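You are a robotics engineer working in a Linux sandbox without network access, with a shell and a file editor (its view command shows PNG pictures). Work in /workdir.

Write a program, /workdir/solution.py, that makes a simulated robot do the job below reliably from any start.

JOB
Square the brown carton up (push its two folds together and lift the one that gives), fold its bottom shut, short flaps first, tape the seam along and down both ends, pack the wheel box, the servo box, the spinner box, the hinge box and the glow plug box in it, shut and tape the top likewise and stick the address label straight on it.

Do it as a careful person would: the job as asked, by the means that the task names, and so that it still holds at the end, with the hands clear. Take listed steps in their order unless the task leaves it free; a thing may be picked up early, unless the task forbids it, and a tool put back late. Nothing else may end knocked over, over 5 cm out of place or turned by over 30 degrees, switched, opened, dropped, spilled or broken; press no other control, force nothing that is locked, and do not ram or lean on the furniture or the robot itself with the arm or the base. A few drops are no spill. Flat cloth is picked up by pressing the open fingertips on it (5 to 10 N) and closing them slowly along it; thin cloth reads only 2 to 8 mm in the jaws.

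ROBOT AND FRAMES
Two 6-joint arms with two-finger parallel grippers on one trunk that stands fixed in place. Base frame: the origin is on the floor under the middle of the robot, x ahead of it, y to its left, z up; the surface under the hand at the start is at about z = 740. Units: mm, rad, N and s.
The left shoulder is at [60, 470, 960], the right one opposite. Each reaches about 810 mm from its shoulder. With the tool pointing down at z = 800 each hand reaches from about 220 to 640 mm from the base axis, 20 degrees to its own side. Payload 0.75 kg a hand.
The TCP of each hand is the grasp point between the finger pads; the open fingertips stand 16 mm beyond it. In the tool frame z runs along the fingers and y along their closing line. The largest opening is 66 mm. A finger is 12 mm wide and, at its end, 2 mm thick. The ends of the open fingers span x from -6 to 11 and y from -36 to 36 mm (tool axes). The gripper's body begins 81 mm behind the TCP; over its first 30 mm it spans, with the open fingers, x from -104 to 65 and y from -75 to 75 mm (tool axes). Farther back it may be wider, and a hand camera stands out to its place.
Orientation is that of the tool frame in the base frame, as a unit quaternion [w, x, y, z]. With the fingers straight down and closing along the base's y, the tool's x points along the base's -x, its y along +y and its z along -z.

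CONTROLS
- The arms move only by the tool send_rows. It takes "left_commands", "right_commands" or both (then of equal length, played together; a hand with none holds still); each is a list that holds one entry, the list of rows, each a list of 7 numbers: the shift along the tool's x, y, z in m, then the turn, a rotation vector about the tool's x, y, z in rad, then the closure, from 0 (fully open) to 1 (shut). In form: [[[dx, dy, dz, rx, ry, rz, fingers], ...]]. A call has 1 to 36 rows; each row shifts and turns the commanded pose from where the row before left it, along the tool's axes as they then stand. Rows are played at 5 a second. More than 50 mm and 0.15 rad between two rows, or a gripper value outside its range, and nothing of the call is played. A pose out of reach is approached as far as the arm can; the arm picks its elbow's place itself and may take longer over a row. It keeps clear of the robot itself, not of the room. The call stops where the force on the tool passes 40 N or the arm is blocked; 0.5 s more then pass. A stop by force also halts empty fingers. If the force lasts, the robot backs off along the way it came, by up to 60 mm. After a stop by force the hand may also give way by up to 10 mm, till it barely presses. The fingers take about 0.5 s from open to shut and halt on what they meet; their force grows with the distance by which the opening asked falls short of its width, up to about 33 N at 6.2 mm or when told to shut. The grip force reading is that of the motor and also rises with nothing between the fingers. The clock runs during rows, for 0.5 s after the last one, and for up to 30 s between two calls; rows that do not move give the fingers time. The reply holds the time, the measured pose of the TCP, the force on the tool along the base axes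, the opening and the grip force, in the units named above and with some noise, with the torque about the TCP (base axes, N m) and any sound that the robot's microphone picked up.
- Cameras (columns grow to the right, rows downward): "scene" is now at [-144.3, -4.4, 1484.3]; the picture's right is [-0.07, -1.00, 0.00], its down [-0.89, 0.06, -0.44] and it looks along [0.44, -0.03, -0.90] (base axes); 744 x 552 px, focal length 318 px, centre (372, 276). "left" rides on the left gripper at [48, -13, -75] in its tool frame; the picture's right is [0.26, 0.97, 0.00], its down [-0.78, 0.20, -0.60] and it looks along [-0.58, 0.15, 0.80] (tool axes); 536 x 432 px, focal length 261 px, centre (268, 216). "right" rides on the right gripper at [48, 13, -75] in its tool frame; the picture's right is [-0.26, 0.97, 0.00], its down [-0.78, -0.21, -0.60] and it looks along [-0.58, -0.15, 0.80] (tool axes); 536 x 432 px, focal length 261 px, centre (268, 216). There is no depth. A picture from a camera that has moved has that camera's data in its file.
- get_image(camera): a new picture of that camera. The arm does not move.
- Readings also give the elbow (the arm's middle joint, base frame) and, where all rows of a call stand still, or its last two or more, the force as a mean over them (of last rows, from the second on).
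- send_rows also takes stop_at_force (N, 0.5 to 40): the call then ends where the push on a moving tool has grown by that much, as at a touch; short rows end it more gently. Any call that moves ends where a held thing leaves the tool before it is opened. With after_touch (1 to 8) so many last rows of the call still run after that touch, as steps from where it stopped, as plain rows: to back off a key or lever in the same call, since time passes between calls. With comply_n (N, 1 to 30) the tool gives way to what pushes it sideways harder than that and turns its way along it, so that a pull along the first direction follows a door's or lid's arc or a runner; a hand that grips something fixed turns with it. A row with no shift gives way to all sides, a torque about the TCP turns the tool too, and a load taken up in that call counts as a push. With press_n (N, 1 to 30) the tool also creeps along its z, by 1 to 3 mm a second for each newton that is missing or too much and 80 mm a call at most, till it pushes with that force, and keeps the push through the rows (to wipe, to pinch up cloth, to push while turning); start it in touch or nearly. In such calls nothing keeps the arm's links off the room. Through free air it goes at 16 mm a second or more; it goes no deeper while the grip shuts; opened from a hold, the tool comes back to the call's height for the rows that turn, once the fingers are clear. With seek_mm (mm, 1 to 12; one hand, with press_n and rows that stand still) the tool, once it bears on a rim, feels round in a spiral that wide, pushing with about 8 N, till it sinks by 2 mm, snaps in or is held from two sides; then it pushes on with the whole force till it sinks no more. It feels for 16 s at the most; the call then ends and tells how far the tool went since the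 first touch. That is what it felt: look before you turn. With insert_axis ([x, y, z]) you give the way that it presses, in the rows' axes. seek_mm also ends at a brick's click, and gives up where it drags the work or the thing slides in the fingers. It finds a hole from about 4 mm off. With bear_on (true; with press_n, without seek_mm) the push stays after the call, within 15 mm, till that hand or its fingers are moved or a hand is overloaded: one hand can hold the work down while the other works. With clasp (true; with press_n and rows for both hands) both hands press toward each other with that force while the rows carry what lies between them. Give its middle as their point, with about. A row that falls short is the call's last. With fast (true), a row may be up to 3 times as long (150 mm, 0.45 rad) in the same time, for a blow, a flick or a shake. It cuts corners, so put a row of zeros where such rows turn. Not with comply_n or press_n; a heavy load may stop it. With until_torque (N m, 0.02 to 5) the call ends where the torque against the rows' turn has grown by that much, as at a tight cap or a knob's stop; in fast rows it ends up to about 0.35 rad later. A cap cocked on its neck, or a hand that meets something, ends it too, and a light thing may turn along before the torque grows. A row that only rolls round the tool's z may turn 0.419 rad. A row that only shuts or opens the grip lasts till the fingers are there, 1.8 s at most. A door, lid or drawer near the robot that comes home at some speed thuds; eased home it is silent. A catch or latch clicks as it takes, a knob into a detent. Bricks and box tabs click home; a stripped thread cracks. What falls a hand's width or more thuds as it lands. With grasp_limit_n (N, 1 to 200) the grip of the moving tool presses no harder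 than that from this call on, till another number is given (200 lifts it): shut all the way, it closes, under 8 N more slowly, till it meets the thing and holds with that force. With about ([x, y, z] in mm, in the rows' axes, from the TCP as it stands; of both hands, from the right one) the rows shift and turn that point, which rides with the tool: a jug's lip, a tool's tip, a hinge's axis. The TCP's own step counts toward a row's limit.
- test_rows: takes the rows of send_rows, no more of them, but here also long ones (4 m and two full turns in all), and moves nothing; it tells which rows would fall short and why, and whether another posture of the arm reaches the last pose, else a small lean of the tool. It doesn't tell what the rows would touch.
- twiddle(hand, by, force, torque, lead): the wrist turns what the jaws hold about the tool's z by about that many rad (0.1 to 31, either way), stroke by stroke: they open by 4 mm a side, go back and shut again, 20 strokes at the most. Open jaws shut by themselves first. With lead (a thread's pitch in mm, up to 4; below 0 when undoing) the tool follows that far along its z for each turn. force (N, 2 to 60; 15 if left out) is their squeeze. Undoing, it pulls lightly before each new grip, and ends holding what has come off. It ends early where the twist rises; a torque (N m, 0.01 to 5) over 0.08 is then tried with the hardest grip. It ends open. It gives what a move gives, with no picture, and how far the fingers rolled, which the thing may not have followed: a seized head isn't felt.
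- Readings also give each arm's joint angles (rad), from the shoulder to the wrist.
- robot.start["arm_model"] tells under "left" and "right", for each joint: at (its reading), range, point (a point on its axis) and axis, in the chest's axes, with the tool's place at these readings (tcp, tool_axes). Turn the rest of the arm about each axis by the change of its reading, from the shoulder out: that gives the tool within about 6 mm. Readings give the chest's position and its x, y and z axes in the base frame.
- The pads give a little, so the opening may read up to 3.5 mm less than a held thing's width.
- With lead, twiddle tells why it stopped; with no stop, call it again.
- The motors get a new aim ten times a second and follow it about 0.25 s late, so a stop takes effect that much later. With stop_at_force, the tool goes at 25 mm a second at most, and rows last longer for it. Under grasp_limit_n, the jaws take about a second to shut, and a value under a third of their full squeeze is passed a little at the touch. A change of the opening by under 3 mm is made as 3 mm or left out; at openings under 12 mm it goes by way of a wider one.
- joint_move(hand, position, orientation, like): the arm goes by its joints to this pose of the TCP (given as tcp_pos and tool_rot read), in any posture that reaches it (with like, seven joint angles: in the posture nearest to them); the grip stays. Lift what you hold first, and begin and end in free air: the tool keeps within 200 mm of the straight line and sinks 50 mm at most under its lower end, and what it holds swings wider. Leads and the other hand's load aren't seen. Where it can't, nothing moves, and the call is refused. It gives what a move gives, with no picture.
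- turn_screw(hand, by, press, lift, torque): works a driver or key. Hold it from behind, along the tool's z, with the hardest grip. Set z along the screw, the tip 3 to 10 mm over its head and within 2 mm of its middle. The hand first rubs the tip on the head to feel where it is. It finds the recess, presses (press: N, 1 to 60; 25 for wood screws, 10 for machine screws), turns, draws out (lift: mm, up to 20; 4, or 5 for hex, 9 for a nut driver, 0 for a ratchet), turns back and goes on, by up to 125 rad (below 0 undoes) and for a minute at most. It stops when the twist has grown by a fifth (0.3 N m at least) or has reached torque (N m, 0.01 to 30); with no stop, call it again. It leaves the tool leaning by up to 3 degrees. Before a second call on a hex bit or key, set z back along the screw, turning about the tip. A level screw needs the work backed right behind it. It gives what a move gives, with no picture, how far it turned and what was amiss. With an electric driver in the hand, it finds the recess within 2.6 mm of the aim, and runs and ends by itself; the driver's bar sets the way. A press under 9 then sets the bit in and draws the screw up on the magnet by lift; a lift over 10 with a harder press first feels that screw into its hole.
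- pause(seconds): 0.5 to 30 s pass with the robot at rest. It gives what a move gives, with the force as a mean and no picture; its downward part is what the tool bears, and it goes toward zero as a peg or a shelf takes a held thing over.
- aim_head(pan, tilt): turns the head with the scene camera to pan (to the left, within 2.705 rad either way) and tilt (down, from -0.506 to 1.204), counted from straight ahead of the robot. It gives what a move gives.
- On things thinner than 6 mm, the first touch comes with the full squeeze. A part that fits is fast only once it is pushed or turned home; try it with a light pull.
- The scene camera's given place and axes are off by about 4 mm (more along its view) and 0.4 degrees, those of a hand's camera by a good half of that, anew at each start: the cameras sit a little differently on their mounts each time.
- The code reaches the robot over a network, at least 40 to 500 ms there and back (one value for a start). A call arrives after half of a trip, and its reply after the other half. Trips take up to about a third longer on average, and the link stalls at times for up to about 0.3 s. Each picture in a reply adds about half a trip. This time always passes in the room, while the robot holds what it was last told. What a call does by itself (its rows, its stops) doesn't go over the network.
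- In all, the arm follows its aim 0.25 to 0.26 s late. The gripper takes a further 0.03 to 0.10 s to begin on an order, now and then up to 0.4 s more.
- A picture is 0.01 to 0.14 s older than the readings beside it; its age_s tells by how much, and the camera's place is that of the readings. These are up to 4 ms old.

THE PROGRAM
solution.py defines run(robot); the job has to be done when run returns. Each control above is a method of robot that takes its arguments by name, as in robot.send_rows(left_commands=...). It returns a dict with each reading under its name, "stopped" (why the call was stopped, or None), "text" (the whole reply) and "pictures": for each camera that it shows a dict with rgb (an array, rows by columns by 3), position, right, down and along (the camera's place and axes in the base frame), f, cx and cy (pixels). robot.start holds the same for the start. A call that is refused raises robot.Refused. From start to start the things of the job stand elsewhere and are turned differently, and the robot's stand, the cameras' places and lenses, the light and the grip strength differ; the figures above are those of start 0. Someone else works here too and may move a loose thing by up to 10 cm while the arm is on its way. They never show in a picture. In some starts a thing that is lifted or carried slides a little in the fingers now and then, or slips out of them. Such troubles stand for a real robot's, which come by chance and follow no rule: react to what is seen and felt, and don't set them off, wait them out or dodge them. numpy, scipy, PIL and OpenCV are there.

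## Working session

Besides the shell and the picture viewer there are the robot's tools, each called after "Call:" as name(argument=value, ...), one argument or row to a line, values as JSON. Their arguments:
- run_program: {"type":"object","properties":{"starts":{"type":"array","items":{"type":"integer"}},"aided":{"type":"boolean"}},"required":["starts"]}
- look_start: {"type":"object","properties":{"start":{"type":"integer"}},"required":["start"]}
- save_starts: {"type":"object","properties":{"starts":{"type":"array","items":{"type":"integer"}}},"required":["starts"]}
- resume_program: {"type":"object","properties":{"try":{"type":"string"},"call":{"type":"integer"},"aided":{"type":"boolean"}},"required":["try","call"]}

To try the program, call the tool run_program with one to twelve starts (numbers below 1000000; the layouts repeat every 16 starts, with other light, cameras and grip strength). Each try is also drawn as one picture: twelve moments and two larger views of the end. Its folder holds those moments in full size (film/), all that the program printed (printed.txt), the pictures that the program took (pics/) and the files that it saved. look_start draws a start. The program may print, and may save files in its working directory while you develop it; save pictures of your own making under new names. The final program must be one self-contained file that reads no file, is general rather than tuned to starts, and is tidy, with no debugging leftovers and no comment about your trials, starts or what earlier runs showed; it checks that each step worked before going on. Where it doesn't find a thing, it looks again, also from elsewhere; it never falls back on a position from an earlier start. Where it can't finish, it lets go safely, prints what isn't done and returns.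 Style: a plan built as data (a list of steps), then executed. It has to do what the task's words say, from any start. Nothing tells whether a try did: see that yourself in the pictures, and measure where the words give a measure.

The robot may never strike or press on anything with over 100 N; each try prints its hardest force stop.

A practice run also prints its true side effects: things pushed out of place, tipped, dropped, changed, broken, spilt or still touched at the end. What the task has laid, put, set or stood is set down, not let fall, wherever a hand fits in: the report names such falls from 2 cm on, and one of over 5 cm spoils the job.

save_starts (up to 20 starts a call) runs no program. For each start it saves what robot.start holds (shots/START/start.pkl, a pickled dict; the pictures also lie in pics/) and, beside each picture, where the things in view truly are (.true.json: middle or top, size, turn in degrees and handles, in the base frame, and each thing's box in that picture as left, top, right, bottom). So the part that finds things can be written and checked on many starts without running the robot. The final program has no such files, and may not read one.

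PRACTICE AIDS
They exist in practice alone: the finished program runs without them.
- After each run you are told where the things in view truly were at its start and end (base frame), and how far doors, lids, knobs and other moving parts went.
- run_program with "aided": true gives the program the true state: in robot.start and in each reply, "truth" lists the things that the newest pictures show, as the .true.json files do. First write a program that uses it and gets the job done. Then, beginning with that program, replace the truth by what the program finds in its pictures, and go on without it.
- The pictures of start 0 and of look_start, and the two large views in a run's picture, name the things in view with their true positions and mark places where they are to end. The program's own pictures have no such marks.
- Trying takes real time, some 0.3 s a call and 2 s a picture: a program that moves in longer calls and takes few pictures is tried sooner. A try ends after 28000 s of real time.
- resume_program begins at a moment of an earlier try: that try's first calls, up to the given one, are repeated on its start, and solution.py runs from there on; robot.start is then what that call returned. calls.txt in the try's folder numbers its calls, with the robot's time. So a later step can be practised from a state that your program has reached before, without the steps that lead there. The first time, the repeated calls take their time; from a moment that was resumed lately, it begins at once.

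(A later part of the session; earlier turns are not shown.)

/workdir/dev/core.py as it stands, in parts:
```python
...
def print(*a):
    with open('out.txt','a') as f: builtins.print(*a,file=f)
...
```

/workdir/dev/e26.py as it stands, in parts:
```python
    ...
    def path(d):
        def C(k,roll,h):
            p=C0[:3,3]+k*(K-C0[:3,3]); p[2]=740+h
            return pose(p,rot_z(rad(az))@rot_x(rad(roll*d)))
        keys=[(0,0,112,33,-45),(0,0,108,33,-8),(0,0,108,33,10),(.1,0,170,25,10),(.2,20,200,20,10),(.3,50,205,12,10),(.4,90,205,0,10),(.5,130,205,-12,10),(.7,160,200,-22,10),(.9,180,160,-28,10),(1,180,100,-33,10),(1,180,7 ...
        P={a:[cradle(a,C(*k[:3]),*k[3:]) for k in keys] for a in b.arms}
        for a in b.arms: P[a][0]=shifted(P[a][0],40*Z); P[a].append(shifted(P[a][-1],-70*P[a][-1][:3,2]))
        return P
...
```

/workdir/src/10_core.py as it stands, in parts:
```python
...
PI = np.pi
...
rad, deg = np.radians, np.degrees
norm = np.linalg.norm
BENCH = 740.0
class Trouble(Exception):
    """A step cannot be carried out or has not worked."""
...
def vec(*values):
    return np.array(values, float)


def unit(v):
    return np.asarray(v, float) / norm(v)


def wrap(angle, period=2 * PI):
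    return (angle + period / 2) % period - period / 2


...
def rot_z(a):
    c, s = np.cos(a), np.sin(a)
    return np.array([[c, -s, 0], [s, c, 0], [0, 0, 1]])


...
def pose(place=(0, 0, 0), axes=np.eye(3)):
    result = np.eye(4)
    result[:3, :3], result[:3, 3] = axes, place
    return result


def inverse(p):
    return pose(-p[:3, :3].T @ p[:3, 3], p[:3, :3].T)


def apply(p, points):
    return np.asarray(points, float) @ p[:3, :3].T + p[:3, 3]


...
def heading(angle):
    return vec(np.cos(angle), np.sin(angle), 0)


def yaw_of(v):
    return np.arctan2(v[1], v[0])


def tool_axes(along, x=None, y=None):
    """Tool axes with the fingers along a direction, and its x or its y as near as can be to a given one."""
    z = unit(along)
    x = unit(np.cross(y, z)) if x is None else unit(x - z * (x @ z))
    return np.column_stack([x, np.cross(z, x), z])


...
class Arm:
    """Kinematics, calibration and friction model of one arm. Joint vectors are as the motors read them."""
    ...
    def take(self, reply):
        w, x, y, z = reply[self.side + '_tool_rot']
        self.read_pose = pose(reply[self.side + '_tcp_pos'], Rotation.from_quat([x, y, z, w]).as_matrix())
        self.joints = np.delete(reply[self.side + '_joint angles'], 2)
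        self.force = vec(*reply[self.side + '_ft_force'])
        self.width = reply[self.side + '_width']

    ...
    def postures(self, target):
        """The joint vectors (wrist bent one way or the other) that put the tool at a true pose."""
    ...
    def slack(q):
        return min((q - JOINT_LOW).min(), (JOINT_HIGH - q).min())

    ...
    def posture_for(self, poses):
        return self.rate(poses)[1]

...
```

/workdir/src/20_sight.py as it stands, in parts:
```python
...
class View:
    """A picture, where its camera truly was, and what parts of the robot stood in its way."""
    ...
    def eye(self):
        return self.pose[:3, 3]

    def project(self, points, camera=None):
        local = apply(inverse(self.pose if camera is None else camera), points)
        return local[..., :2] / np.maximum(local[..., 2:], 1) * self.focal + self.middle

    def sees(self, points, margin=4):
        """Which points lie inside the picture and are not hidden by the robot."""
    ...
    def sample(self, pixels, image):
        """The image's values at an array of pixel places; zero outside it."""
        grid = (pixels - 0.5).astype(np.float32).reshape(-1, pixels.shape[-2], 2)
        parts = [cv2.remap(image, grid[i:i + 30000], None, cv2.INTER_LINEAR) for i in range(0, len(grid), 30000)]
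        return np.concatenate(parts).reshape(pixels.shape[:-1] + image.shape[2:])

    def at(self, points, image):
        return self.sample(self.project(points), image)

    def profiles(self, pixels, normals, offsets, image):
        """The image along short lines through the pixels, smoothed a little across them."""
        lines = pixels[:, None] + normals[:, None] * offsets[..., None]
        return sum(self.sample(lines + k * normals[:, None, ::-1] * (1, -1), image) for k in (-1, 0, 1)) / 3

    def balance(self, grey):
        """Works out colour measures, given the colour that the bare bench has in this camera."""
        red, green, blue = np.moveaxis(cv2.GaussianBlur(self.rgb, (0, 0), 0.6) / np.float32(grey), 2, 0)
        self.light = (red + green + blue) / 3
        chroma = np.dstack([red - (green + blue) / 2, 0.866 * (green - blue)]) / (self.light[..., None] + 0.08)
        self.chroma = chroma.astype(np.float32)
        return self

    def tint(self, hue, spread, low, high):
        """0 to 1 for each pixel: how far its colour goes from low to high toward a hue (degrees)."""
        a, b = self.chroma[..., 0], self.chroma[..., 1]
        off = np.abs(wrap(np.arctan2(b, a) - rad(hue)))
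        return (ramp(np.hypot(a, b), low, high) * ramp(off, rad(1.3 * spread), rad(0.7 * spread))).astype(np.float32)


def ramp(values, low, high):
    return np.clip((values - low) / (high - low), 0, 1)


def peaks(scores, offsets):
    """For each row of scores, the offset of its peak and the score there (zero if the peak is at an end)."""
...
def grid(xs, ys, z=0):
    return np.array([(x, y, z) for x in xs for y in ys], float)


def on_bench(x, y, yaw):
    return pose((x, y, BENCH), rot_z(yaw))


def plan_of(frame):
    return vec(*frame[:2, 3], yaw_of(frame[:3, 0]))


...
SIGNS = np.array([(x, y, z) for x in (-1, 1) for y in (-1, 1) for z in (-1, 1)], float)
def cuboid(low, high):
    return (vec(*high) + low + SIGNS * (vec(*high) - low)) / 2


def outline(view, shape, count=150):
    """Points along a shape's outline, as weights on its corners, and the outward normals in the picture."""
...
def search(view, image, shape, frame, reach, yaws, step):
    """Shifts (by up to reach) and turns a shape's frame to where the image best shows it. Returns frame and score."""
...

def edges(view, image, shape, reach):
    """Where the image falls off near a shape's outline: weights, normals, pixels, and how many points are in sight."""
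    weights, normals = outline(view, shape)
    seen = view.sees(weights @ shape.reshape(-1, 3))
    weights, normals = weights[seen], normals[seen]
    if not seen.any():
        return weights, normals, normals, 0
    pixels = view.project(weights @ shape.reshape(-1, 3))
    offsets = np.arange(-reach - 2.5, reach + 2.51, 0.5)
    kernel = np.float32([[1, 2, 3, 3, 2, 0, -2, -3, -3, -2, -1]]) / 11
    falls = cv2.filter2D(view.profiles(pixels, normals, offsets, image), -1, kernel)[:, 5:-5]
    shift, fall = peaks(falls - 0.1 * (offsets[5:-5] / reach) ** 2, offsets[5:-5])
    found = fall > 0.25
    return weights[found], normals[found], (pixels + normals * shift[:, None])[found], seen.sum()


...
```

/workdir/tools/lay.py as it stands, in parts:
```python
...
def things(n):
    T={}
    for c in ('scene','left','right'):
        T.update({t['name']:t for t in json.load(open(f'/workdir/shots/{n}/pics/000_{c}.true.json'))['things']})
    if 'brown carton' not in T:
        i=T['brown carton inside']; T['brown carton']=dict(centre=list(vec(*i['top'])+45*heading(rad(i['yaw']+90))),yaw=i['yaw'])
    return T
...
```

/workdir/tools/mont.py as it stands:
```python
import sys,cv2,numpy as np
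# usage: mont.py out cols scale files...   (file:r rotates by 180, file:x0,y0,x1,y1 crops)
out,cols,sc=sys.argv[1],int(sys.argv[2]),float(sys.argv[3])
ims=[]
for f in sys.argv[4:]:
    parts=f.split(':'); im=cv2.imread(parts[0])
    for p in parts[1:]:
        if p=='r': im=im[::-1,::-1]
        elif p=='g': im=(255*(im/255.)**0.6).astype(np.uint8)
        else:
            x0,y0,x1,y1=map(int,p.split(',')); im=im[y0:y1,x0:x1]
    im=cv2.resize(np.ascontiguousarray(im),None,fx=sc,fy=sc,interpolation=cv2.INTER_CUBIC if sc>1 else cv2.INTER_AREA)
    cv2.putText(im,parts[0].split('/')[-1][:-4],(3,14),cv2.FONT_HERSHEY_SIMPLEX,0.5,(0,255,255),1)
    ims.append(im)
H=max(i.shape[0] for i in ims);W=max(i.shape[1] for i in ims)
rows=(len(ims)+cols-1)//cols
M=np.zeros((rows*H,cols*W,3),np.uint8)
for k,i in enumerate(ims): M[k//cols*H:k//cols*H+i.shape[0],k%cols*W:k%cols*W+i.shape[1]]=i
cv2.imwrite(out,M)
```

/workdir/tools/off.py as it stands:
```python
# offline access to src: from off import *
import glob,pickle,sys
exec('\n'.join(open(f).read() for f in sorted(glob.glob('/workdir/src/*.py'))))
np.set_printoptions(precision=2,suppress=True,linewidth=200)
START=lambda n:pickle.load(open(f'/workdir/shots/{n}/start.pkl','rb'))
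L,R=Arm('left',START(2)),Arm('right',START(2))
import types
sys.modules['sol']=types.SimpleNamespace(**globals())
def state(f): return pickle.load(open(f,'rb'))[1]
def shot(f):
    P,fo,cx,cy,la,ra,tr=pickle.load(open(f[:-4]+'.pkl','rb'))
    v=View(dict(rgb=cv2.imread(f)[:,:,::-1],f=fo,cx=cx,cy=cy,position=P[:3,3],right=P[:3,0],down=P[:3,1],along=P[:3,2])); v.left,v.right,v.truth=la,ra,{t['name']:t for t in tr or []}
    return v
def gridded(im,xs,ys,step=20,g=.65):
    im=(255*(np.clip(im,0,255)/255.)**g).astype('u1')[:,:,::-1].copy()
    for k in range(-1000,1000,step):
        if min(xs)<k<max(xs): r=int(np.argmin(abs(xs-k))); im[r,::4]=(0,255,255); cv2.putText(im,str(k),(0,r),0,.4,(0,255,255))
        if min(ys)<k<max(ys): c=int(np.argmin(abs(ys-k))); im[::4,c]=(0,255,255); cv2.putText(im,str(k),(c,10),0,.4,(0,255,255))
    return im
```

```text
truly, at the start (base frame, mm): brown carton middle [450.0, 114.0, 742.0], turned -76.0 degrees; wheel box middle [656.0, 260.0, 753.0], turned -4.0 degrees; brown carton inside top [406.0, 103.0, 818.0], turned -76.0 degrees; servo box middle [417.0, 490.0, 755.0], turned -84.0 degrees; spinner box middle [635.0, 359.0, 760.0], turned -164.0 degrees; hinge box middle [527.0, 392.0, 750.0], turned 118.0 degrees; glow plug box middle [485.0, 292.0, 751.0], turned -8.0 degrees; address label middle [654.0, -303.0, 815.0], turned -93.0 degrees; brown carton back bottom flap middle [400.0, -54.0, 751.0], turned to 0.0 degrees (shut 90.0, open 0.0); brown carton back wall middle [486.0, -32.0, 751.0], turned to 178.0 degrees (shut 90.0, open 0.0); brown carton front bottom flap middle [363.0, 92.0, 742.0], turned to 0.0 degrees (shut 90.0, open 0.0); brown carton left bottom flap middle [359.0, 127.0, 748.0], turned to 0.0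 degrees (shut 90.0, open 0.0); brown carton left wall middle [441.0, 148.0, 748.0], turned to 2.0 degrees (shut 90.0, open 0.0); brown carton back top flap middle [572.0, -10.0, 751.0], turned to 0.0 degrees (shut 90.0, open 0.0); brown carton front top flap middle [536.0, 135.0, 742.0], turned to 0.0 degrees (shut 90.0, open 0.0); brown carton left top flap middle [523.0, 168.0, 748.0], turned to 0.0 degrees (shut 90.0, open 0.0)
truly, at the end (base frame, mm): brown carton middle [450.0, 114.0, 742.0], turned -76.0 degrees; wheel box middle [656.0, 260.0, 753.0], turned -4.0 degrees; brown carton inside top [406.0, 103.0, 818.0], turned -76.0 degrees; servo box middle [417.0, 490.0, 755.0], turned -84.0 degrees; spinner box middle [635.0, 359.0, 760.0], turned -164.0 degrees; hinge box middle [527.0, 392.0, 750.0], turned 118.0 degrees; glow plug box middle [485.0, 292.0, 751.0], turned -8.0 degrees; address label middle [654.0, -303.0, 815.0], turned -93.0 degrees; brown carton left top flap middle [523.0, 168.0, 748.0], turned to 0.0 degrees (shut 90.0, open 0.0); label feeder middle [680.0, -304.0, 777.0], turned -93.0 degrees; brown carton left wall middle [441.0, 148.0, 748.0], turned to 2.0 degrees (shut 90.0, open 0.0); blue tape gun middle [560.0, -464.0, 769.0], turned 3.0 degrees; brown carton front top flap middle [536.0, 135.0, 742.0], turned to 0.0 degrees (shut 90.0, open 0.0); brown carton left bottom flap middle [359.0, 127.0, 748.0], turned to 0.0 degrees (shut 90.0, open 0.0); brown carton front bottom flap middle [363.0, 92.0, 742.0], turned to 0.0 degrees (shut 90.0, open 0.0); brown carton back wall middle [486.0, -32.0, 751.0], turned to 178.0 degrees (shut 90.0, open 0.0)
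truly, parts that move: brown carton back bottom flap turns from 90 (shut) to 0 (open) degrees: 0 at the start, 0 to 0 on the way, 0 at the end; brown carton back wall turns from 90 (shut) to 0 (open) degrees: 178 at the start, 178 to 178 on the way, 178 at the end; brown carton front bottom flap turns from 90 (shut) to 0 (open) degrees: 0 at the start, 0 to 0 on the way, 0 at the end; brown carton left bottom flap turns from 90 (shut) to 0 (open) degrees: 0 at the start, 0 to 0 on the way, 0 at the end; brown carton left wall turns from 90 (shut) to 0 (open) degrees: 2 at the start, 2 to 2 on the way, 2 at the end; brown carton back top flap turns from 90 (shut) to 0 (open) degrees: 0 at the start, 0 to 0 on the way, 0 at the end; brown carton front top flap turns from 90 (shut) to 0 (open) degrees: 0 at the start, 0 to 0 on the way, 0 at the end; brown carton left top flap turns from 90 (shut) to 0 (open) degrees: 0 at the start, 0 to 0 on the way, 0 at the end

start 15: the program ran to its end; ended at 63 s after 43 calls; force stops 0; side effects: none; picture: runs/058_start15/film.png
truly, at the start (base frame, mm): brown carton middle [470.0, 90.0, 742.0], turned -90.0 degrees; wheel box middle [593.0, 424.0, 753.0], turned 84.0 degrees; brown carton inside top [425.0, 90.0, 818.0], turned -90.0 degrees; servo box middle [423.0, 299.0, 755.0], turned -132.0 degrees; spinner box middle [333.0, 334.0, 760.0], turned -58.0 degrees; hinge box middle [342.0, 470.0, 750.0], turned 83.0 degrees; glow plug box middle [435.0, 464.0, 751.0], turned 82.0 degrees; address label middle [605.0, -275.0, 815.0], turned -90.0 degrees; brown carton back bottom flap middle [381.0, -60.0, 751.0], turned to 0.0 degrees (shut 90.0, open 0.0); brown carton front bottom flap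 middle [381.0, 90.0, 742.0], turned to 0.0 degrees (shut 90.0, open 0.0); brown carton left bottom flap middle [385.0, 125.0, 748.0], turned to 0.0 degrees (shut 90.0, open 0.0); brown carton back wall middle [470.0, -60.0, 751.0], turned to 178.0 degrees (shut 90.0, open 0.0); brown carton left wall middle [470.0, 125.0, 748.0], turned to 2.0 degrees (shut 90.0, open 0.0); brown carton back top flap middle [559.0, -60.0, 751.0], turned to 0.0 degrees (shut 90.0, open 0.0); brown carton left top flap middle [555.0, 125.0, 748.0], turned to 0.0 degrees (shut 90.0, open 0.0); brown carton front top flap middle [559.0, 90.0, 742.0], turned to 0.0 degrees (shut 90.0, open 0.0)
truly, at the end (base frame, mm): wheel box middle [593.0, 424.0, 753.0], turned 84.0 degrees; brown carton inside top [425.0, 90.0, 818.0], turned -90.0 degrees; servo box middle [423.0, 299.0, 755.0], turned -132.0 degrees; spinner box middle [333.0, 334.0, 760.0], turned -58.0 degrees; hinge box middle [342.0, 470.0, 750.0], turned 83.0 degrees; glow plug box middle [435.0, 464.0, 751.0], turned 82.0 degrees; address label middle [605.0, -275.0, 815.0], turned -90.0 degrees; blue tape gun middle [504.0, -418.0, 769.0], turned 5.0 degrees; label feeder middle [631.0, -275.0, 777.0], turned -90.0 degrees; brown carton back wall middle [470.0, -60.0, 751.0], turned to 178.0 degrees (shut 90.0, open 0.0); brown carton back top flap middle [559.0, -60.0, 751.0], turned to 0.0 degrees (shut 90.0, open 0.0); brown carton back bottom flap middle [381.0, -60.0, 751.0], turned to 0.0 degrees (shut 90.0, open 0.0); brown carton left wall middle [470.0, 125.0, 748.0], turned to 2.0 degrees (shut 90.0, open 0.0); brown carton left bottom flap middle [385.0, 125.0, 748.0], turned to 0.0 degrees (shut 90.0, open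 0.0); carton leaflet middle [677.0, 35.0, 885.0], turned -90.0 degrees; brown carton left top flap middle [555.0, 125.0, 748.0], turned to 0.0 degrees (shut 90.0, open 0.0)
truly, parts that move: brown carton back bottom flap turns from 90 (shut) to 0 (open) degrees: 0 at the start, 0 to 0 on the way, 0 at the end; brown carton front bottom flap turns from 90 (shut) to 0 (open) degrees: 0 at the start, 0 to 0 on the way, 0 at the end; brown carton left bottom flap turns from 90 (shut) to 0 (open) degrees: 0 at the start, 0 to 0 on the way, 0 at the end; brown carton back wall turns from 90 (shut) to 0 (open) degrees: 178 at the start, 178 to 178 on the way, 178 at the end; brown carton left wall turns from 90 (shut) to 0 (open) degrees: 2 at the start, 2 to 2 on the way, 2 at the end; brown carton back top flap turns from 90 (shut) to 0 (open) degrees: 0 at the start, 0 to 0 on the way, 0 at the end; brown carton left top flap turns from 90 (shut) to 0 (open) degrees: 0 at the start, 0 to 0 on the way, 0 at the end; brown carton front top flap turns from 90 (shut) to 0 (open) degrees: 0 at the start, 0 to 0 on the way, 0 at the end
```

```bash
cd /workdir; for d in runs/058_*; do echo $d $(head -1 $d/out.txt) $(grep -c . $d/out.txt) $(grep -o "handles.*" $d/out.txt) $(grep -o "'yaw': [-0-9.]*" $d/out.txt | head -1); grep -i "error\|TEXT\|cannot" $d/out.txt | cut -c1-160; done
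```

```text
runs/058_start1 [415.6 -86.1 -0. ] [-0.1 0.5 2.1 0. 0. -0. ] 16 handles': [[375.0, -579.0, 769.0]]} 'yaw': 11.0
runs/058_start10 [ 512.4 -136.7 -0. ] [ 0. 0.7 4.3 -0. -0. 0. ] 16 handles': [[473.0, -575.0, 769.0]]} 'yaw': -2.0
runs/058_start12 [519.1 -85.6 -0. ] [-0. -0.3 -2.5 0. 0. -0. ] 16 handles': [[466.0, -527.0, 769.0]]} 'yaw': 0.0
runs/058_start14 [509.7 -29.9 0. ] [ 0.1 0.4 2.1 0. -0. 0. ] 16 handles': [[468.0, -486.0, 769.0]]} 'yaw': 3.0
runs/058_start15 [462. 12.9 -0. ] [-0. -0.1 -0.1 -0. -0. 0. ] 17 handles': [[412.0, -443.0, 769.0]]} 'yaw': 5.0
0 the right arm cannot follow a path from [ 457. -437.  835.]
runs/058_start2 [414.1 -82.2 0. ] [ 0. 0.9 2.7 -0. 0. -0. ] 16 handles': [[362.0, -543.0, 769.0]]} 'yaw': 5.0
runs/058_start4 [ 463.5 -137.4 -0. ] [ 0. 0.7 6.7 -0. -0. 0. ] 16 handles': [[471.0, -616.0, 769.0]]} 'yaw': 6.0
runs/058_start5 Traceback (most recent call last): 10
runs/058_start6 [ 461.8 -185.2 -0. ] [ 0. 0.4 1.9 -0. 0. -0. ] 17
KeyError: 'blue tape gun'
runs/058_start8 [410.5 -39.1 0. ] [ 0. -0.6 -3.2 0. -0. 0. ] 17 handles': [[413.0, -532.0, 769.0]]} 'yaw': 8.0
   TEXT 35 ["right hand out of reach, approached as far as the arm can: row 2 (row 2: the arm can't take that pose from this posture; short by 4.0 mm and 0.0 ra
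runs/058_start9 [414.9 -37.5 -0. ] [-0.1 0.9 6.2 0. 0. -0. ] 16 handles': [[384.0, -546.0, 769.0]]} 'yaw': 14.0
```

```bash
cd /workdir
cat > tools/surv.py <<'E'
from lay import *
RUNS={int(d.split('start')[1]):d for d in sorted(glob.glob('/workdir/runs/05[78]_start*'))}
def load(n):
    S,D=pickle.load(open(RUNS[n]+'/data.pkl','rb')); A={s:Arm(s,S) for s in('left','right')}; out=[]; T={}
    for tag,c,r in D:
        for a in A.values(): a.take(r)
        balls=[a.balls(a.joints) for a in A.values()]
        v=View(r['pictures'][c],A.get(c),(np.vstack([x[0] for x in balls]),np.concatenate([x[1] for x in balls]))); v.tag,v.cam=tag,c; out.append(v)
        v.truth={t['name']:t for t in r['truth']}; T={**v.truth,**T}
    return A,out,{**things(n),**T}
def draw(v,shapes=(),pts=(),scale=1):
    im=cv2.resize((255*(v.rgb/255)**.7).astype('u1')[:,:,::-1],None,fx=scale,fy=scale,interpolation=cv2.INTER_CUBIC)
    for s in shapes:
        w,n=outline(v,s,300)
        for p in v.project(w@s.reshape(-1,3)): cv2.circle(im,tuple(int(k) for k in np.clip(p*scale,-9,9999)),0,(255,0,255),1)
    for P,col in pts:
        for p in P: cv2.circle(im,tuple(int(k) for k in np.clip(p*scale,-9,9999)),1,col,-1)
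    return im
def sheet(ims,cols,scale=1,f='/workdir/v/a.png'):
    H=max(i.shape[0] for i in ims);W=max(i.shape[1] for i in ims); M=np.zeros((-(-len(ims)//cols)*H,cols*W,3),'u1')
    for k,i in enumerate(ims): M[k//cols*H:k//cols*H+i.shape[0],k%cols*W:k%cols*W+i.shape[1]]=i
    cv2.imwrite(f,cv2.resize(M,None,fx=scale,fy=scale,interpolation=cv2.INTER_AREA))
E
cat runs/058_start5/out.txt | tail -4; python3 tools/mont.py v/a.png 3 1.1 $(for n in 5 6 10 4 12 14; do echo $(ls runs/058_start$n/pics/00[1-9]_scene.png):g:150,100,720,400; done)
```

```text
  File "solution.py", line 714, in find_mat
    raise Trouble('the packing mat is not to be seen')
<run_path>.Trouble: the packing mat is not to be seen
```

View /workdir/v/a.png

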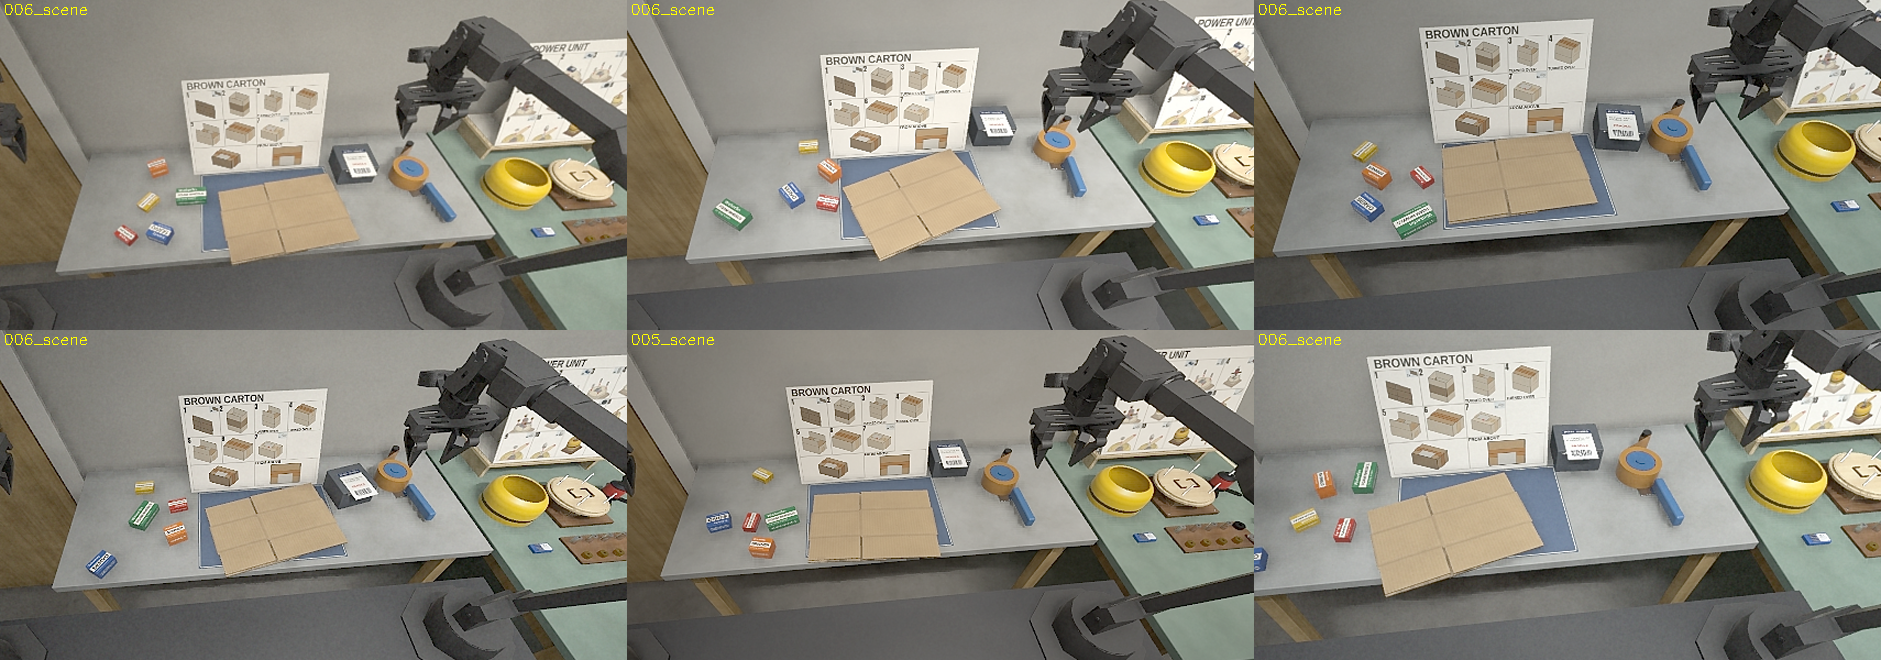

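```bash
cd /workdir && python3 - <<'E'
s=open('src/20_sight.py').read()
head=s[:s.index('def edges(')]
head=head.replace('''    def tint(self, hue, spread, low, high):
        """0 to 1 for each pixel: how far its colour goes from low to high toward a hue (degrees)."""
        a, b = self.chroma[..., 0], self.chroma[..., 1]
        off = np.abs(wrap(np.arctan2(b, a) - rad(hue)))
        return (ramp(np.hypot(a, b), low, high) * ramp(off, rad(1.3 * spread), rad(0.7 * spread))).astype(np.float32)
''','''    def tint(self, hue, spread, low, high):
        """0 to 1 for each pixel: how far its saturation goes from low to high, if it is near a hue (degrees)."""
        off = np.abs(wrap(self.hue - hue, 360))
        return np.float32(ramp(self.saturation, low, high) * ramp(off, 1.3 * spread, 0.7 * spread))
''').replace('''        chroma = np.dstack([red - (green + blue) / 2, 0.866 * (green - blue)]) / (self.light[..., None] + 0.08)
        self.chroma = chroma.astype(np.float32)
''','''        a, b = red - (green + blue) / 2, 0.866 * (green - blue)
        self.hue, self.saturation = deg(np.arctan2(b, a)), np.hypot(a, b) / (self.light + 0.08)
''')
tail='''def edges_in(image):
    """A marker that finds where an image falls off near a shape's outline."""
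    def mark(view, shape, reach):
        weights, normals = outline(view, shape)
        seen = view.sees(weights @ shape.reshape(-1, 3))
        weights, normals = weights[seen], normals[seen]
        if not seen.any():
            return weights, normals, normals, 0
        pixels = view.project(weights @ shape.reshape(-1, 3))
        offsets = np.arange(-reach - 2.5, reach + 2.51, 0.5)
        kernel = np.float32([[1, 2, 3, 3, 2, 0, -2, -3, -3, -2, -1]]) / 11
        falls = cv2.filter2D(view.profiles(pixels, normals, offsets, image), -1, kernel)[:, 5:-5]
        shift, fall = peaks(falls - 0.1 * (offsets[5:-5] / reach) ** 2, offsets[5:-5])
        pixels = pixels + normals * shift[:, None]
        inner, outer = (view.sample(pixels[None] + k * normals, view.light)[0] for k in (-3, 3))
        found = (fall > 0.25) & (inner > 0) & (outer > 0)
        return weights[found], normals[found], pixels[found], seen.sum()
    return mark


def adjust(sights, model, guess, spread, reaches):
    """Fits values so that shapes match pictures. A sight is a view and a marker; model(values) gives a camera pose
    and a shape for each. Returns the values and, for each sight, how many marks agree and how many were in sight."""
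    steps = np.zeros(len(guess))
    for reach in reaches:
        marks = []
        for (view, marker), (camera, shape) in zip(sights, model(guess + steps * spread)):
            view.pose = camera
            marks.append(marker(view, shape, reach))

        def misses(trial):
            placed = model(guess + trial * spread)
            return [((view.project(weights @ shape.reshape(-1, 3), camera) - pixels) * normals).sum(1)
                    for (view, _), (camera, shape), (weights, normals, pixels, _) in zip(sights, placed, marks)]

        def softened(trial):
            miss, scale = np.concatenate(misses(trial)), max(0.8, reach / 5)
            return np.r_[np.sign(miss) * scale * np.sqrt(np.log1p((miss / scale) ** 2)), 1.5 * trial]

        steps = least_squares(softened, steps, max_nfev=6).x
    return guess + steps * spread, np.array([((np.abs(miss) < 1.5).sum(), mark[3])
                                             for miss, mark in zip(misses(steps), marks)])


def fit(pictures, shape, guess, spread, reaches=(8, 5, 3, 3)):
    """Fits the values of a shape to (view, image) pairs. Returns them and the share of its outline borne out."""
    def model(values):
        solids = shape(values)
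        return [(view.pose, solids) for view, _ in pictures]

    sights = [(view, edges_in(image)) for view, image in pictures]
    values, counts = adjust(sights, model, vec(*guess), vec(*spread), reaches)
    return values, counts[:, 0].sum() / max(30, counts[:, 1].sum())


# ---------------------------------------------------------------- the carton
# Its frame lies in the middle of the walls: x along the seam, z toward the flaps that are worked on.

LENGTH, WIDTH, CARD = 220.0, 150.0, 3.5
LONG_HINGE, SHORT_HINGE, FLAP = 51.0, 47.0, 75.0
LYING = np.column_stack([Y, -Z, -X])
FLAT = rad(2)


def carton_shape(corner=PI / 2, upper=(0, 0, 0, 0), lower=(0, 0, 0, 0)):
    """Walls and flaps (on the sides +y, -x, -y, +x), each flap folded inward by its angle."""
    long, short = LENGTH * X, WIDTH * heading(corner)
    corners = np.array([long + short, short - long, -long - short, long - short]) / 2
    slabs = []
    for k in range(4):
        a, b = corners[k], corners[(k + 1) % 4]
        along, hinge = unit(b - a), SHORT_HINGE if k % 2 else LONG_HINGE
        out = vec(along[1], -along[0], 0)
        slabs.append((a - hinge * Z, b - a, 2 * hinge * Z, CARD * out))
        for up, angle in ((Z, upper[k]), (-Z, lower[k])):
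            c, s = np.cos(angle), np.sin(angle)
            slabs.append((a + hinge * up + 2 * along, b - a - 4 * along, FLAP * (c * up - s * out),
                          CARD * (c * out + s * up)))
    slabs = np.array(slabs)
    return slabs[:, :1] + (SIGNS + 1) / 2 @ slabs[:, 1:]


def lying(x, y, yaw, corner):
    """The frame of the carton as it lies on its front wall, bottom flaps toward the robot."""
    return on_bench(x, y, yaw) @ pose((CARD + WIDTH / 2 * np.sin(corner)) * Z, LYING)


def cardlike(view):
    return view.tint(35, 22, 0.08, 0.3) * np.float32(ramp(view.saturation, 0.8, 0.62))


# ---------------------------------------------------------------- the mat, by which all cameras are calibrated

MAT_HALF, LINE_HALF = vec(142, 207, 0), vec(140.7, 205.7, 0)
MAT = cuboid(-MAT_HALF, MAT_HALF)[None]
LINE = np.vstack([grid((-1, 1), np.linspace(-0.96, 0.96, 44)), grid(np.linspace(-0.95, 0.95, 30), (-1, 1))])
ARM_ERRORS = np.r_[0.02, 0.015, 0.015, 0.05, 0.04, 0.04, [4] * 3, [0.004] * 3, [2] * 3, [0.003] * 3]
HEAD_ERRORS = vec(4, 4, 7, 0.006, 0.006, 0.006)


def bluish(view):
    return view.tint(215, 40, 0.1, 0.3)


def white_line(view, points, reach):
    """A marker that finds the mat's white line near the points where it is expected."""
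    inward = -np.trunc(LINE) @ rot_z(yaw_of(points[1] - points[0]) - PI / 2).T
    pixels = view.project(points)
    runs = view.project(points + np.cross(inward, Z)) - pixels
    normals = runs[:, ::-1] * (1, -1) / (norm(runs, axis=1, keepdims=True) + 1e-9)
    scale = ((view.project(points + inward) - pixels) * normals).sum(1, keepdims=True)
    normals, beside = normals * np.sign(scale), np.maximum(2, 2.5 * np.abs(scale))
    offsets = np.arange(-reach, reach + 0.1, 0.5)
    on, inner, outer = (view.profiles(pixels, normals, offsets + k * beside, view.light) for k in (0, 1, -1))
    on_mat = view.profiles(pixels, normals, offsets + 1.6 * beside, bluish(view)) > 0.5
    shift, height = peaks((2 * on - inner - outer) / (on + 0.05) * on_mat * (on > np.maximum(inner, outer)), offsets)
    seen = view.sees(points, -reach)
    found = (height > 0.15) & seen
    return np.eye(len(points))[found], normals[found], (pixels + normals * shift[:, None])[found], seen.sum()


def bench_grey(views, mat):
    """The colour of the bare bench in some views of one camera."""
    spots = apply(mat, grid(np.linspace(-155, 100, 18), (-300, -260, -230, 230, 260, 300, 350, 400)))
    colours = np.vstack([view.at(spots, view.rgb)[view.sees(spots)] for view in views])
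    if len(colours) < 30:
        raise Trouble('a camera does not see the bench')
    return np.median(colours, axis=0)


def find_mat(view):
    """The mat's rough frame in a picture of the head camera."""
    view.balance(np.median(view.at(grid(range(300, 650, 10), range(-650, 450, 10), BENCH), view.rgb), axis=0))
    covered = np.maximum(bluish(view), 0.5 * cardlike(view))
    rough, _ = search(view, cv2.blur(covered, (5, 5)), MAT, on_bench(440, -80, 0), 220, rad(np.arange(-12, 13, 3)), 7)
    view.balance(bench_grey([view], rough))
    plan, support = fit([(view, bluish(view))], lambda p: apply(on_bench(*p), MAT), plan_of(rough), (30, 30, 0.1))
    if support < 0.15:
        raise Trouble('the packing mat is not to be seen')
    return on_bench(*plan)


def find_flat(view, near):
    """Where the flat carton lies (x, y, yaw)."""
    image, shape = cardlike(view), carton_shape(FLAT)
    rough, _ = search(view, cv2.blur(image, (5, 5)), apply(inverse(on_bench(0, 0, 0)) @ lying(0, 0, 0, FLAT), shape),
                      near, 140, rad(np.arange(-32, 33, 4)), 7)
    plan, support = fit([(view, image)], lambda p: apply(lying(*p, FLAT), shape), plan_of(rough), (30, 30, 0.1))
    if support < 0.5:
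        raise Trouble('the flat carton is not to be seen')
    return plan


def calibrate(views, mat, flat):
    """Fits the errors of all cameras and both arms so that the mat's line and the flat carton fall where the views
    show them. Returns the mat's frame, the errors by camera, and by camera how many marks agree."""
    shape, names = carton_shape(FLAT), [view.arm.side if view.arm else 'scene' for view in views]

    def split(values):
        return {'scene': values[6:12], 'left': values[12:30], 'right': values[30:]}

    def model(values):
        line, carton = apply(on_bench(*values[:3]), LINE * LINE_HALF), apply(lying(*values[3:6], FLAT), shape)
        cameras = [view.placed(split(values)[name]) for view, name in zip(views, names)]
        return [(camera, part) for camera in cameras for part in (line, carton)]

    sights = [(view, marker) for view in views for marker in (white_line, edges_in(cardlike(view)))]
    values, counts = adjust(sights, model, np.r_[plan_of(mat), flat, np.zeros(42)],
                            np.r_[[10, 10, 0.02] * 2, HEAD_ERRORS, ARM_ERRORS, ARM_ERRORS], (32, 20, 10, 5, 3))
    agreeing = {name: counts[np.repeat(names, 2) == name, 0].sum() for name in set(names)}
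    return on_bench(*values[:3]), split(values), agreeing
'''
open('src/20_sight.py','w').write(head+tail)
E
cat > tools/t1.py <<'E'
from surv import *
import time
def survey(n):
    A,V,T=load(n); sc=V[0]; t0=time.process_time()
    mat=find_mat(sc); flat=find_flat(sc,mat); t1=time.process_time()
    c=T['brown carton']; tf=vec(*c['centre'])+75*heading(rad(c['yaw']))
    s=f"{n:2d} mat {plan_of(mat)[:2]-MATS[n]} {deg(plan_of(mat)[2]):.1f} flat {flat[:2]-tf[:2]} {deg(flat[2])-c['yaw']-90:.1f} {t1-t0:.1f}s"
    if len(V)<10: return s
    for cam in('left','right'):
        g=bench_grey([v for v in V if v.cam==cam and v.tag=='cal'],mat)
        for v in V:
            if v.cam==cam: v.balance(g)
    mat,E,ag=calibrate([sc]+[v for v in V if v.tag=='cal'],mat,flat)
    for v in V: v.pose=v.placed(E[v.cam])
    pickle.dump((mat,E),open(f'/workdir/v/cal{n}.pkl','wb'))
    return s+f" | mat {plan_of(mat)[:2]-MATS[n]} {deg(plan_of(mat)[2]):.2f} {[int(ag[k]) for k in('scene','left','right')]} {np.abs(E['left']/ARM_ERRORS).max():.1f} {np.abs(E['right']/ARM_ERRORS).max():.1f} {time.process_time()-t1:.1f}s"+(f"\n{E['left'][:6]*1000} {E['left'][6:9]}\n{E['right'][:6]*1000} {E['right'][6:9]}" if n==2 else '')
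if __name__=='__main__':
    np.set_printoptions(precision=1)
    for n in sorted(RUNS) if len(sys.argv)<2 else map(int,sys.argv[1:]):
        try: print(survey(n))
        except Trouble as e: print(n,e)
E
cd tools && OMP_NUM_THREADS=1 python3 t1.py
```

```text
Traceback (most recent call last):
  File "/workdir/tools/t1.py", line 20, in <module>
    try: print(survey(n))
               ~~~~~~^^^
  File "/workdir/tools/t1.py", line 4, in survey
    A,V,T=load(n); sc=V[0]; t0=time.process_time()
          ~~~~^^^
  File "/workdir/tools/surv.py", line 6, in load
    for a in A.values(): a.take(r)
                         ~~~~~~^^^
  File "<string>", line 161, in take
KeyError: 'left_tool_rot'
```

```bash
cd /workdir && python3 - <<'E'
import pickle
S,D=pickle.load(open('runs/058_start2/data.pkl','rb'))
for k in (0,3): print({k:(v if k not in('pictures','truth') else '..') for k,v in D[k][2].items()}, {k:v for k,v in list(D[k][2]['pictures'].values())[0].items() if k!='rgb'})
E
sed -n 8,14p runs/058_start2/calls.txt | cut -c1-200; cat runs/058_start2/pics/011_left.json 2>/dev/null | head -c 600
```

```text
{'stopped': None, 'taken': '', 'truth': '..', 'pictures': '..'} {'position': array([-131. ,   -7.5, 1499.1]), 'right': array([-0.0982, -0.9952,  0.    ]), 'down': array([-0.7794,  0.0769, -0.6218]), 'along': array([ 0.6188, -0.0611, -0.7831]), 'f': 330.1, 'cx': 372.0, 'cy': 276.0, 'age_s': 0.046}
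{'stopped': None, 'taken': '', 'truth': '..', 'pictures': '..'} {'position': array([ 304.2,   66.2, 1027.1]), 'right': array([ 0.3097, -0.8408,  0.444 ]), 'down': array([-0.8571, -0.449 , -0.2527]), 'along': array([ 0.4118, -0.3022, -0.8596]), 'f': 261.4, 'cx': 268.0, 'cy': 216.0, 'age_s': 0.037}
8 12.2 s send_rows
9 12.5 s get_image
10 12.8 s get_image
11 14.7 s send_rows
12 15.0 s get_image
13 15.3 s get_image
14 18.8 s send_rows
{"position": [304.2, 66.2, 1027.1], "right": [0.3097, -0.8408, 0.444], "down": [-0.8571, -0.449, -0.2527], "along": [0.4118, -0.3022, -0.8596], "f": 261.4, "cx": 268.0, "cy": 216.0, "age_s": 0.037}
```

```bash
cd /workdir && python3 - <<'E'
s=open('tools/surv.py').read()
s=s.replace("""    for tag,c,r in D:
        for a in A.values(): a.take(r)
""","""    M={s:View(S['pictures'][s],A[s]).mount for s in A}
    def put(a,P):
        q=a.posture_for([P]); q=min([wrap(k) for k in a.postures(P)],key=lambda k:-a.slack(k)) if q is None else q
        a.joints=a.aim=q; a.read_pose=P
    for a in A.values(): put(a,pose((330,-a.sign*(470 if n in(0,3) else 420),1070),tool_axes(-Z,x=-X)))
    for tag,c,r in D:
        if c in A: put(A[c],View(r['pictures'][c]).told@inverse(M[c]))
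""")
open('tools/surv.py','w').write(s)
E
cd tools && OMP_NUM_THREADS=1 python3 t1.py
```

```text
 0 mat [5.6 0.5] 0.0 flat [42.9  1.6] -2.7 0.6s | mat [ 1.3 -0.9] -0.36 [160, 990, 1037] 1.8 1.8 3.8s
 1 mat [ 0.4 -3. ] 0.1 flat [ 0.2 -1.2] 0.0 0.5s | mat [0.9 2.4] 0.13 [231, 1152, 966] 0.8 1.9 3.5s
 2 mat [5.9 2.3] -0.0 flat [3.8 3.9] -0.4 0.5s | mat [3.6 2.3] 0.13 [265, 1112, 1200] 1.5 1.3 3.6s
[ 19.1   1.6   3.8 -76.9 -14.7 -20.9] [-0.  -0.7 -2.9]
[ 13.2  -1.   -6.  -35.1 -31.7  26.1] [-2.2  1.6 -2. ]
 3 mat [  7.2 -11.2] 0.5 flat [ 4.7 -7.5] 0.1 0.5s | mat [-0.6 -3.4] -0.09 [258, 1181, 1207] 1.8 1.0 3.5s
4 the flat carton is not to be seen
 5 mat [-3.7 -6.6] -0.5 flat [-0.1 -3.4] 0.1 0.5s
 6 mat [-0.8 -1.8] 0.3 flat [-0.9  0.4] 0.0 0.5s | mat [ 4.7 -1.5] -0.20 [197, 943, 995] 1.3 1.3 3.3s
 8 mat [-11.8  -9.7] 0.9 flat [-8.2 -6.1] 0.9 0.5s | mat [-4.9  0.3] 0.24 [229, 1003, 1063] 1.8 1.8 3.4s
 9 mat [-2.1 -2. ] -0.3 flat [-1.7 -2. ] -0.8 0.5s | mat [-5.5  1.9] 0.29 [219, 1133, 1121] 1.9 1.2 3.8s
10 mat [ 2.8 -1.1] 0.0 flat [ 2.8 -2.1] 0.1 0.5s | mat [ 0.3 -4. ] -0.14 [250, 1097, 1180] 1.7 1.9 3.7s
12 mat [-10.1   3.3] -0.0 flat [-8.7  0.7] -1.4 0.5s | mat [-4.9 -2.3] -0.33 [194, 1072, 1123] 1.6 1.2 3.4s
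14 the flat carton is not to be seen
15 mat [ 1.7 -6. ] 0.0 flat [ 0.3 -3.2] -0.3 0.5s | mat [-0.   0.1] -0.08 [263, 1190, 1191] 1.3 1.6 3.6s
```

```bash
cd /workdir/tools && cat > /tmp/a.py <<'E'
import sys; sys.path.insert(0,'/workdir/tools')
from surv import *
ims=[]
for n in (0,4,14):
    A,V,T=load(n); v=V[0]; mat=find_mat(v); image=cardlike(v); shape=carton_shape(FLAT)
    rough,sc=search(v, cv2.blur(image, (5, 5)), apply(inverse(on_bench(0, 0, 0)) @ lying(0, 0, 0, FLAT), shape),mat, 140, rad(np.arange(-32, 33, 4)), 7)
    print(sc,plan_of(rough))
    im=draw(v,[apply(lying(*plan_of(rough),FLAT),shape)],scale=2)[300:760,500:1100]
    ims+=[im,cv2.cvtColor(cv2.resize((image*255).astype('u1'),None,fx=2,fy=2)[300:760,500:1100],8)]
sheet(ims[::2]+ims[1::2],3,.8)
E
python3 /tmp/a.py
```

```text
0.6063139 [ 349.57 -219.55    0.  ]
0.16288729 [ 460.42 -195.44    0.21]
0.09953295 [ 610.6  -250.65    0.01]
```

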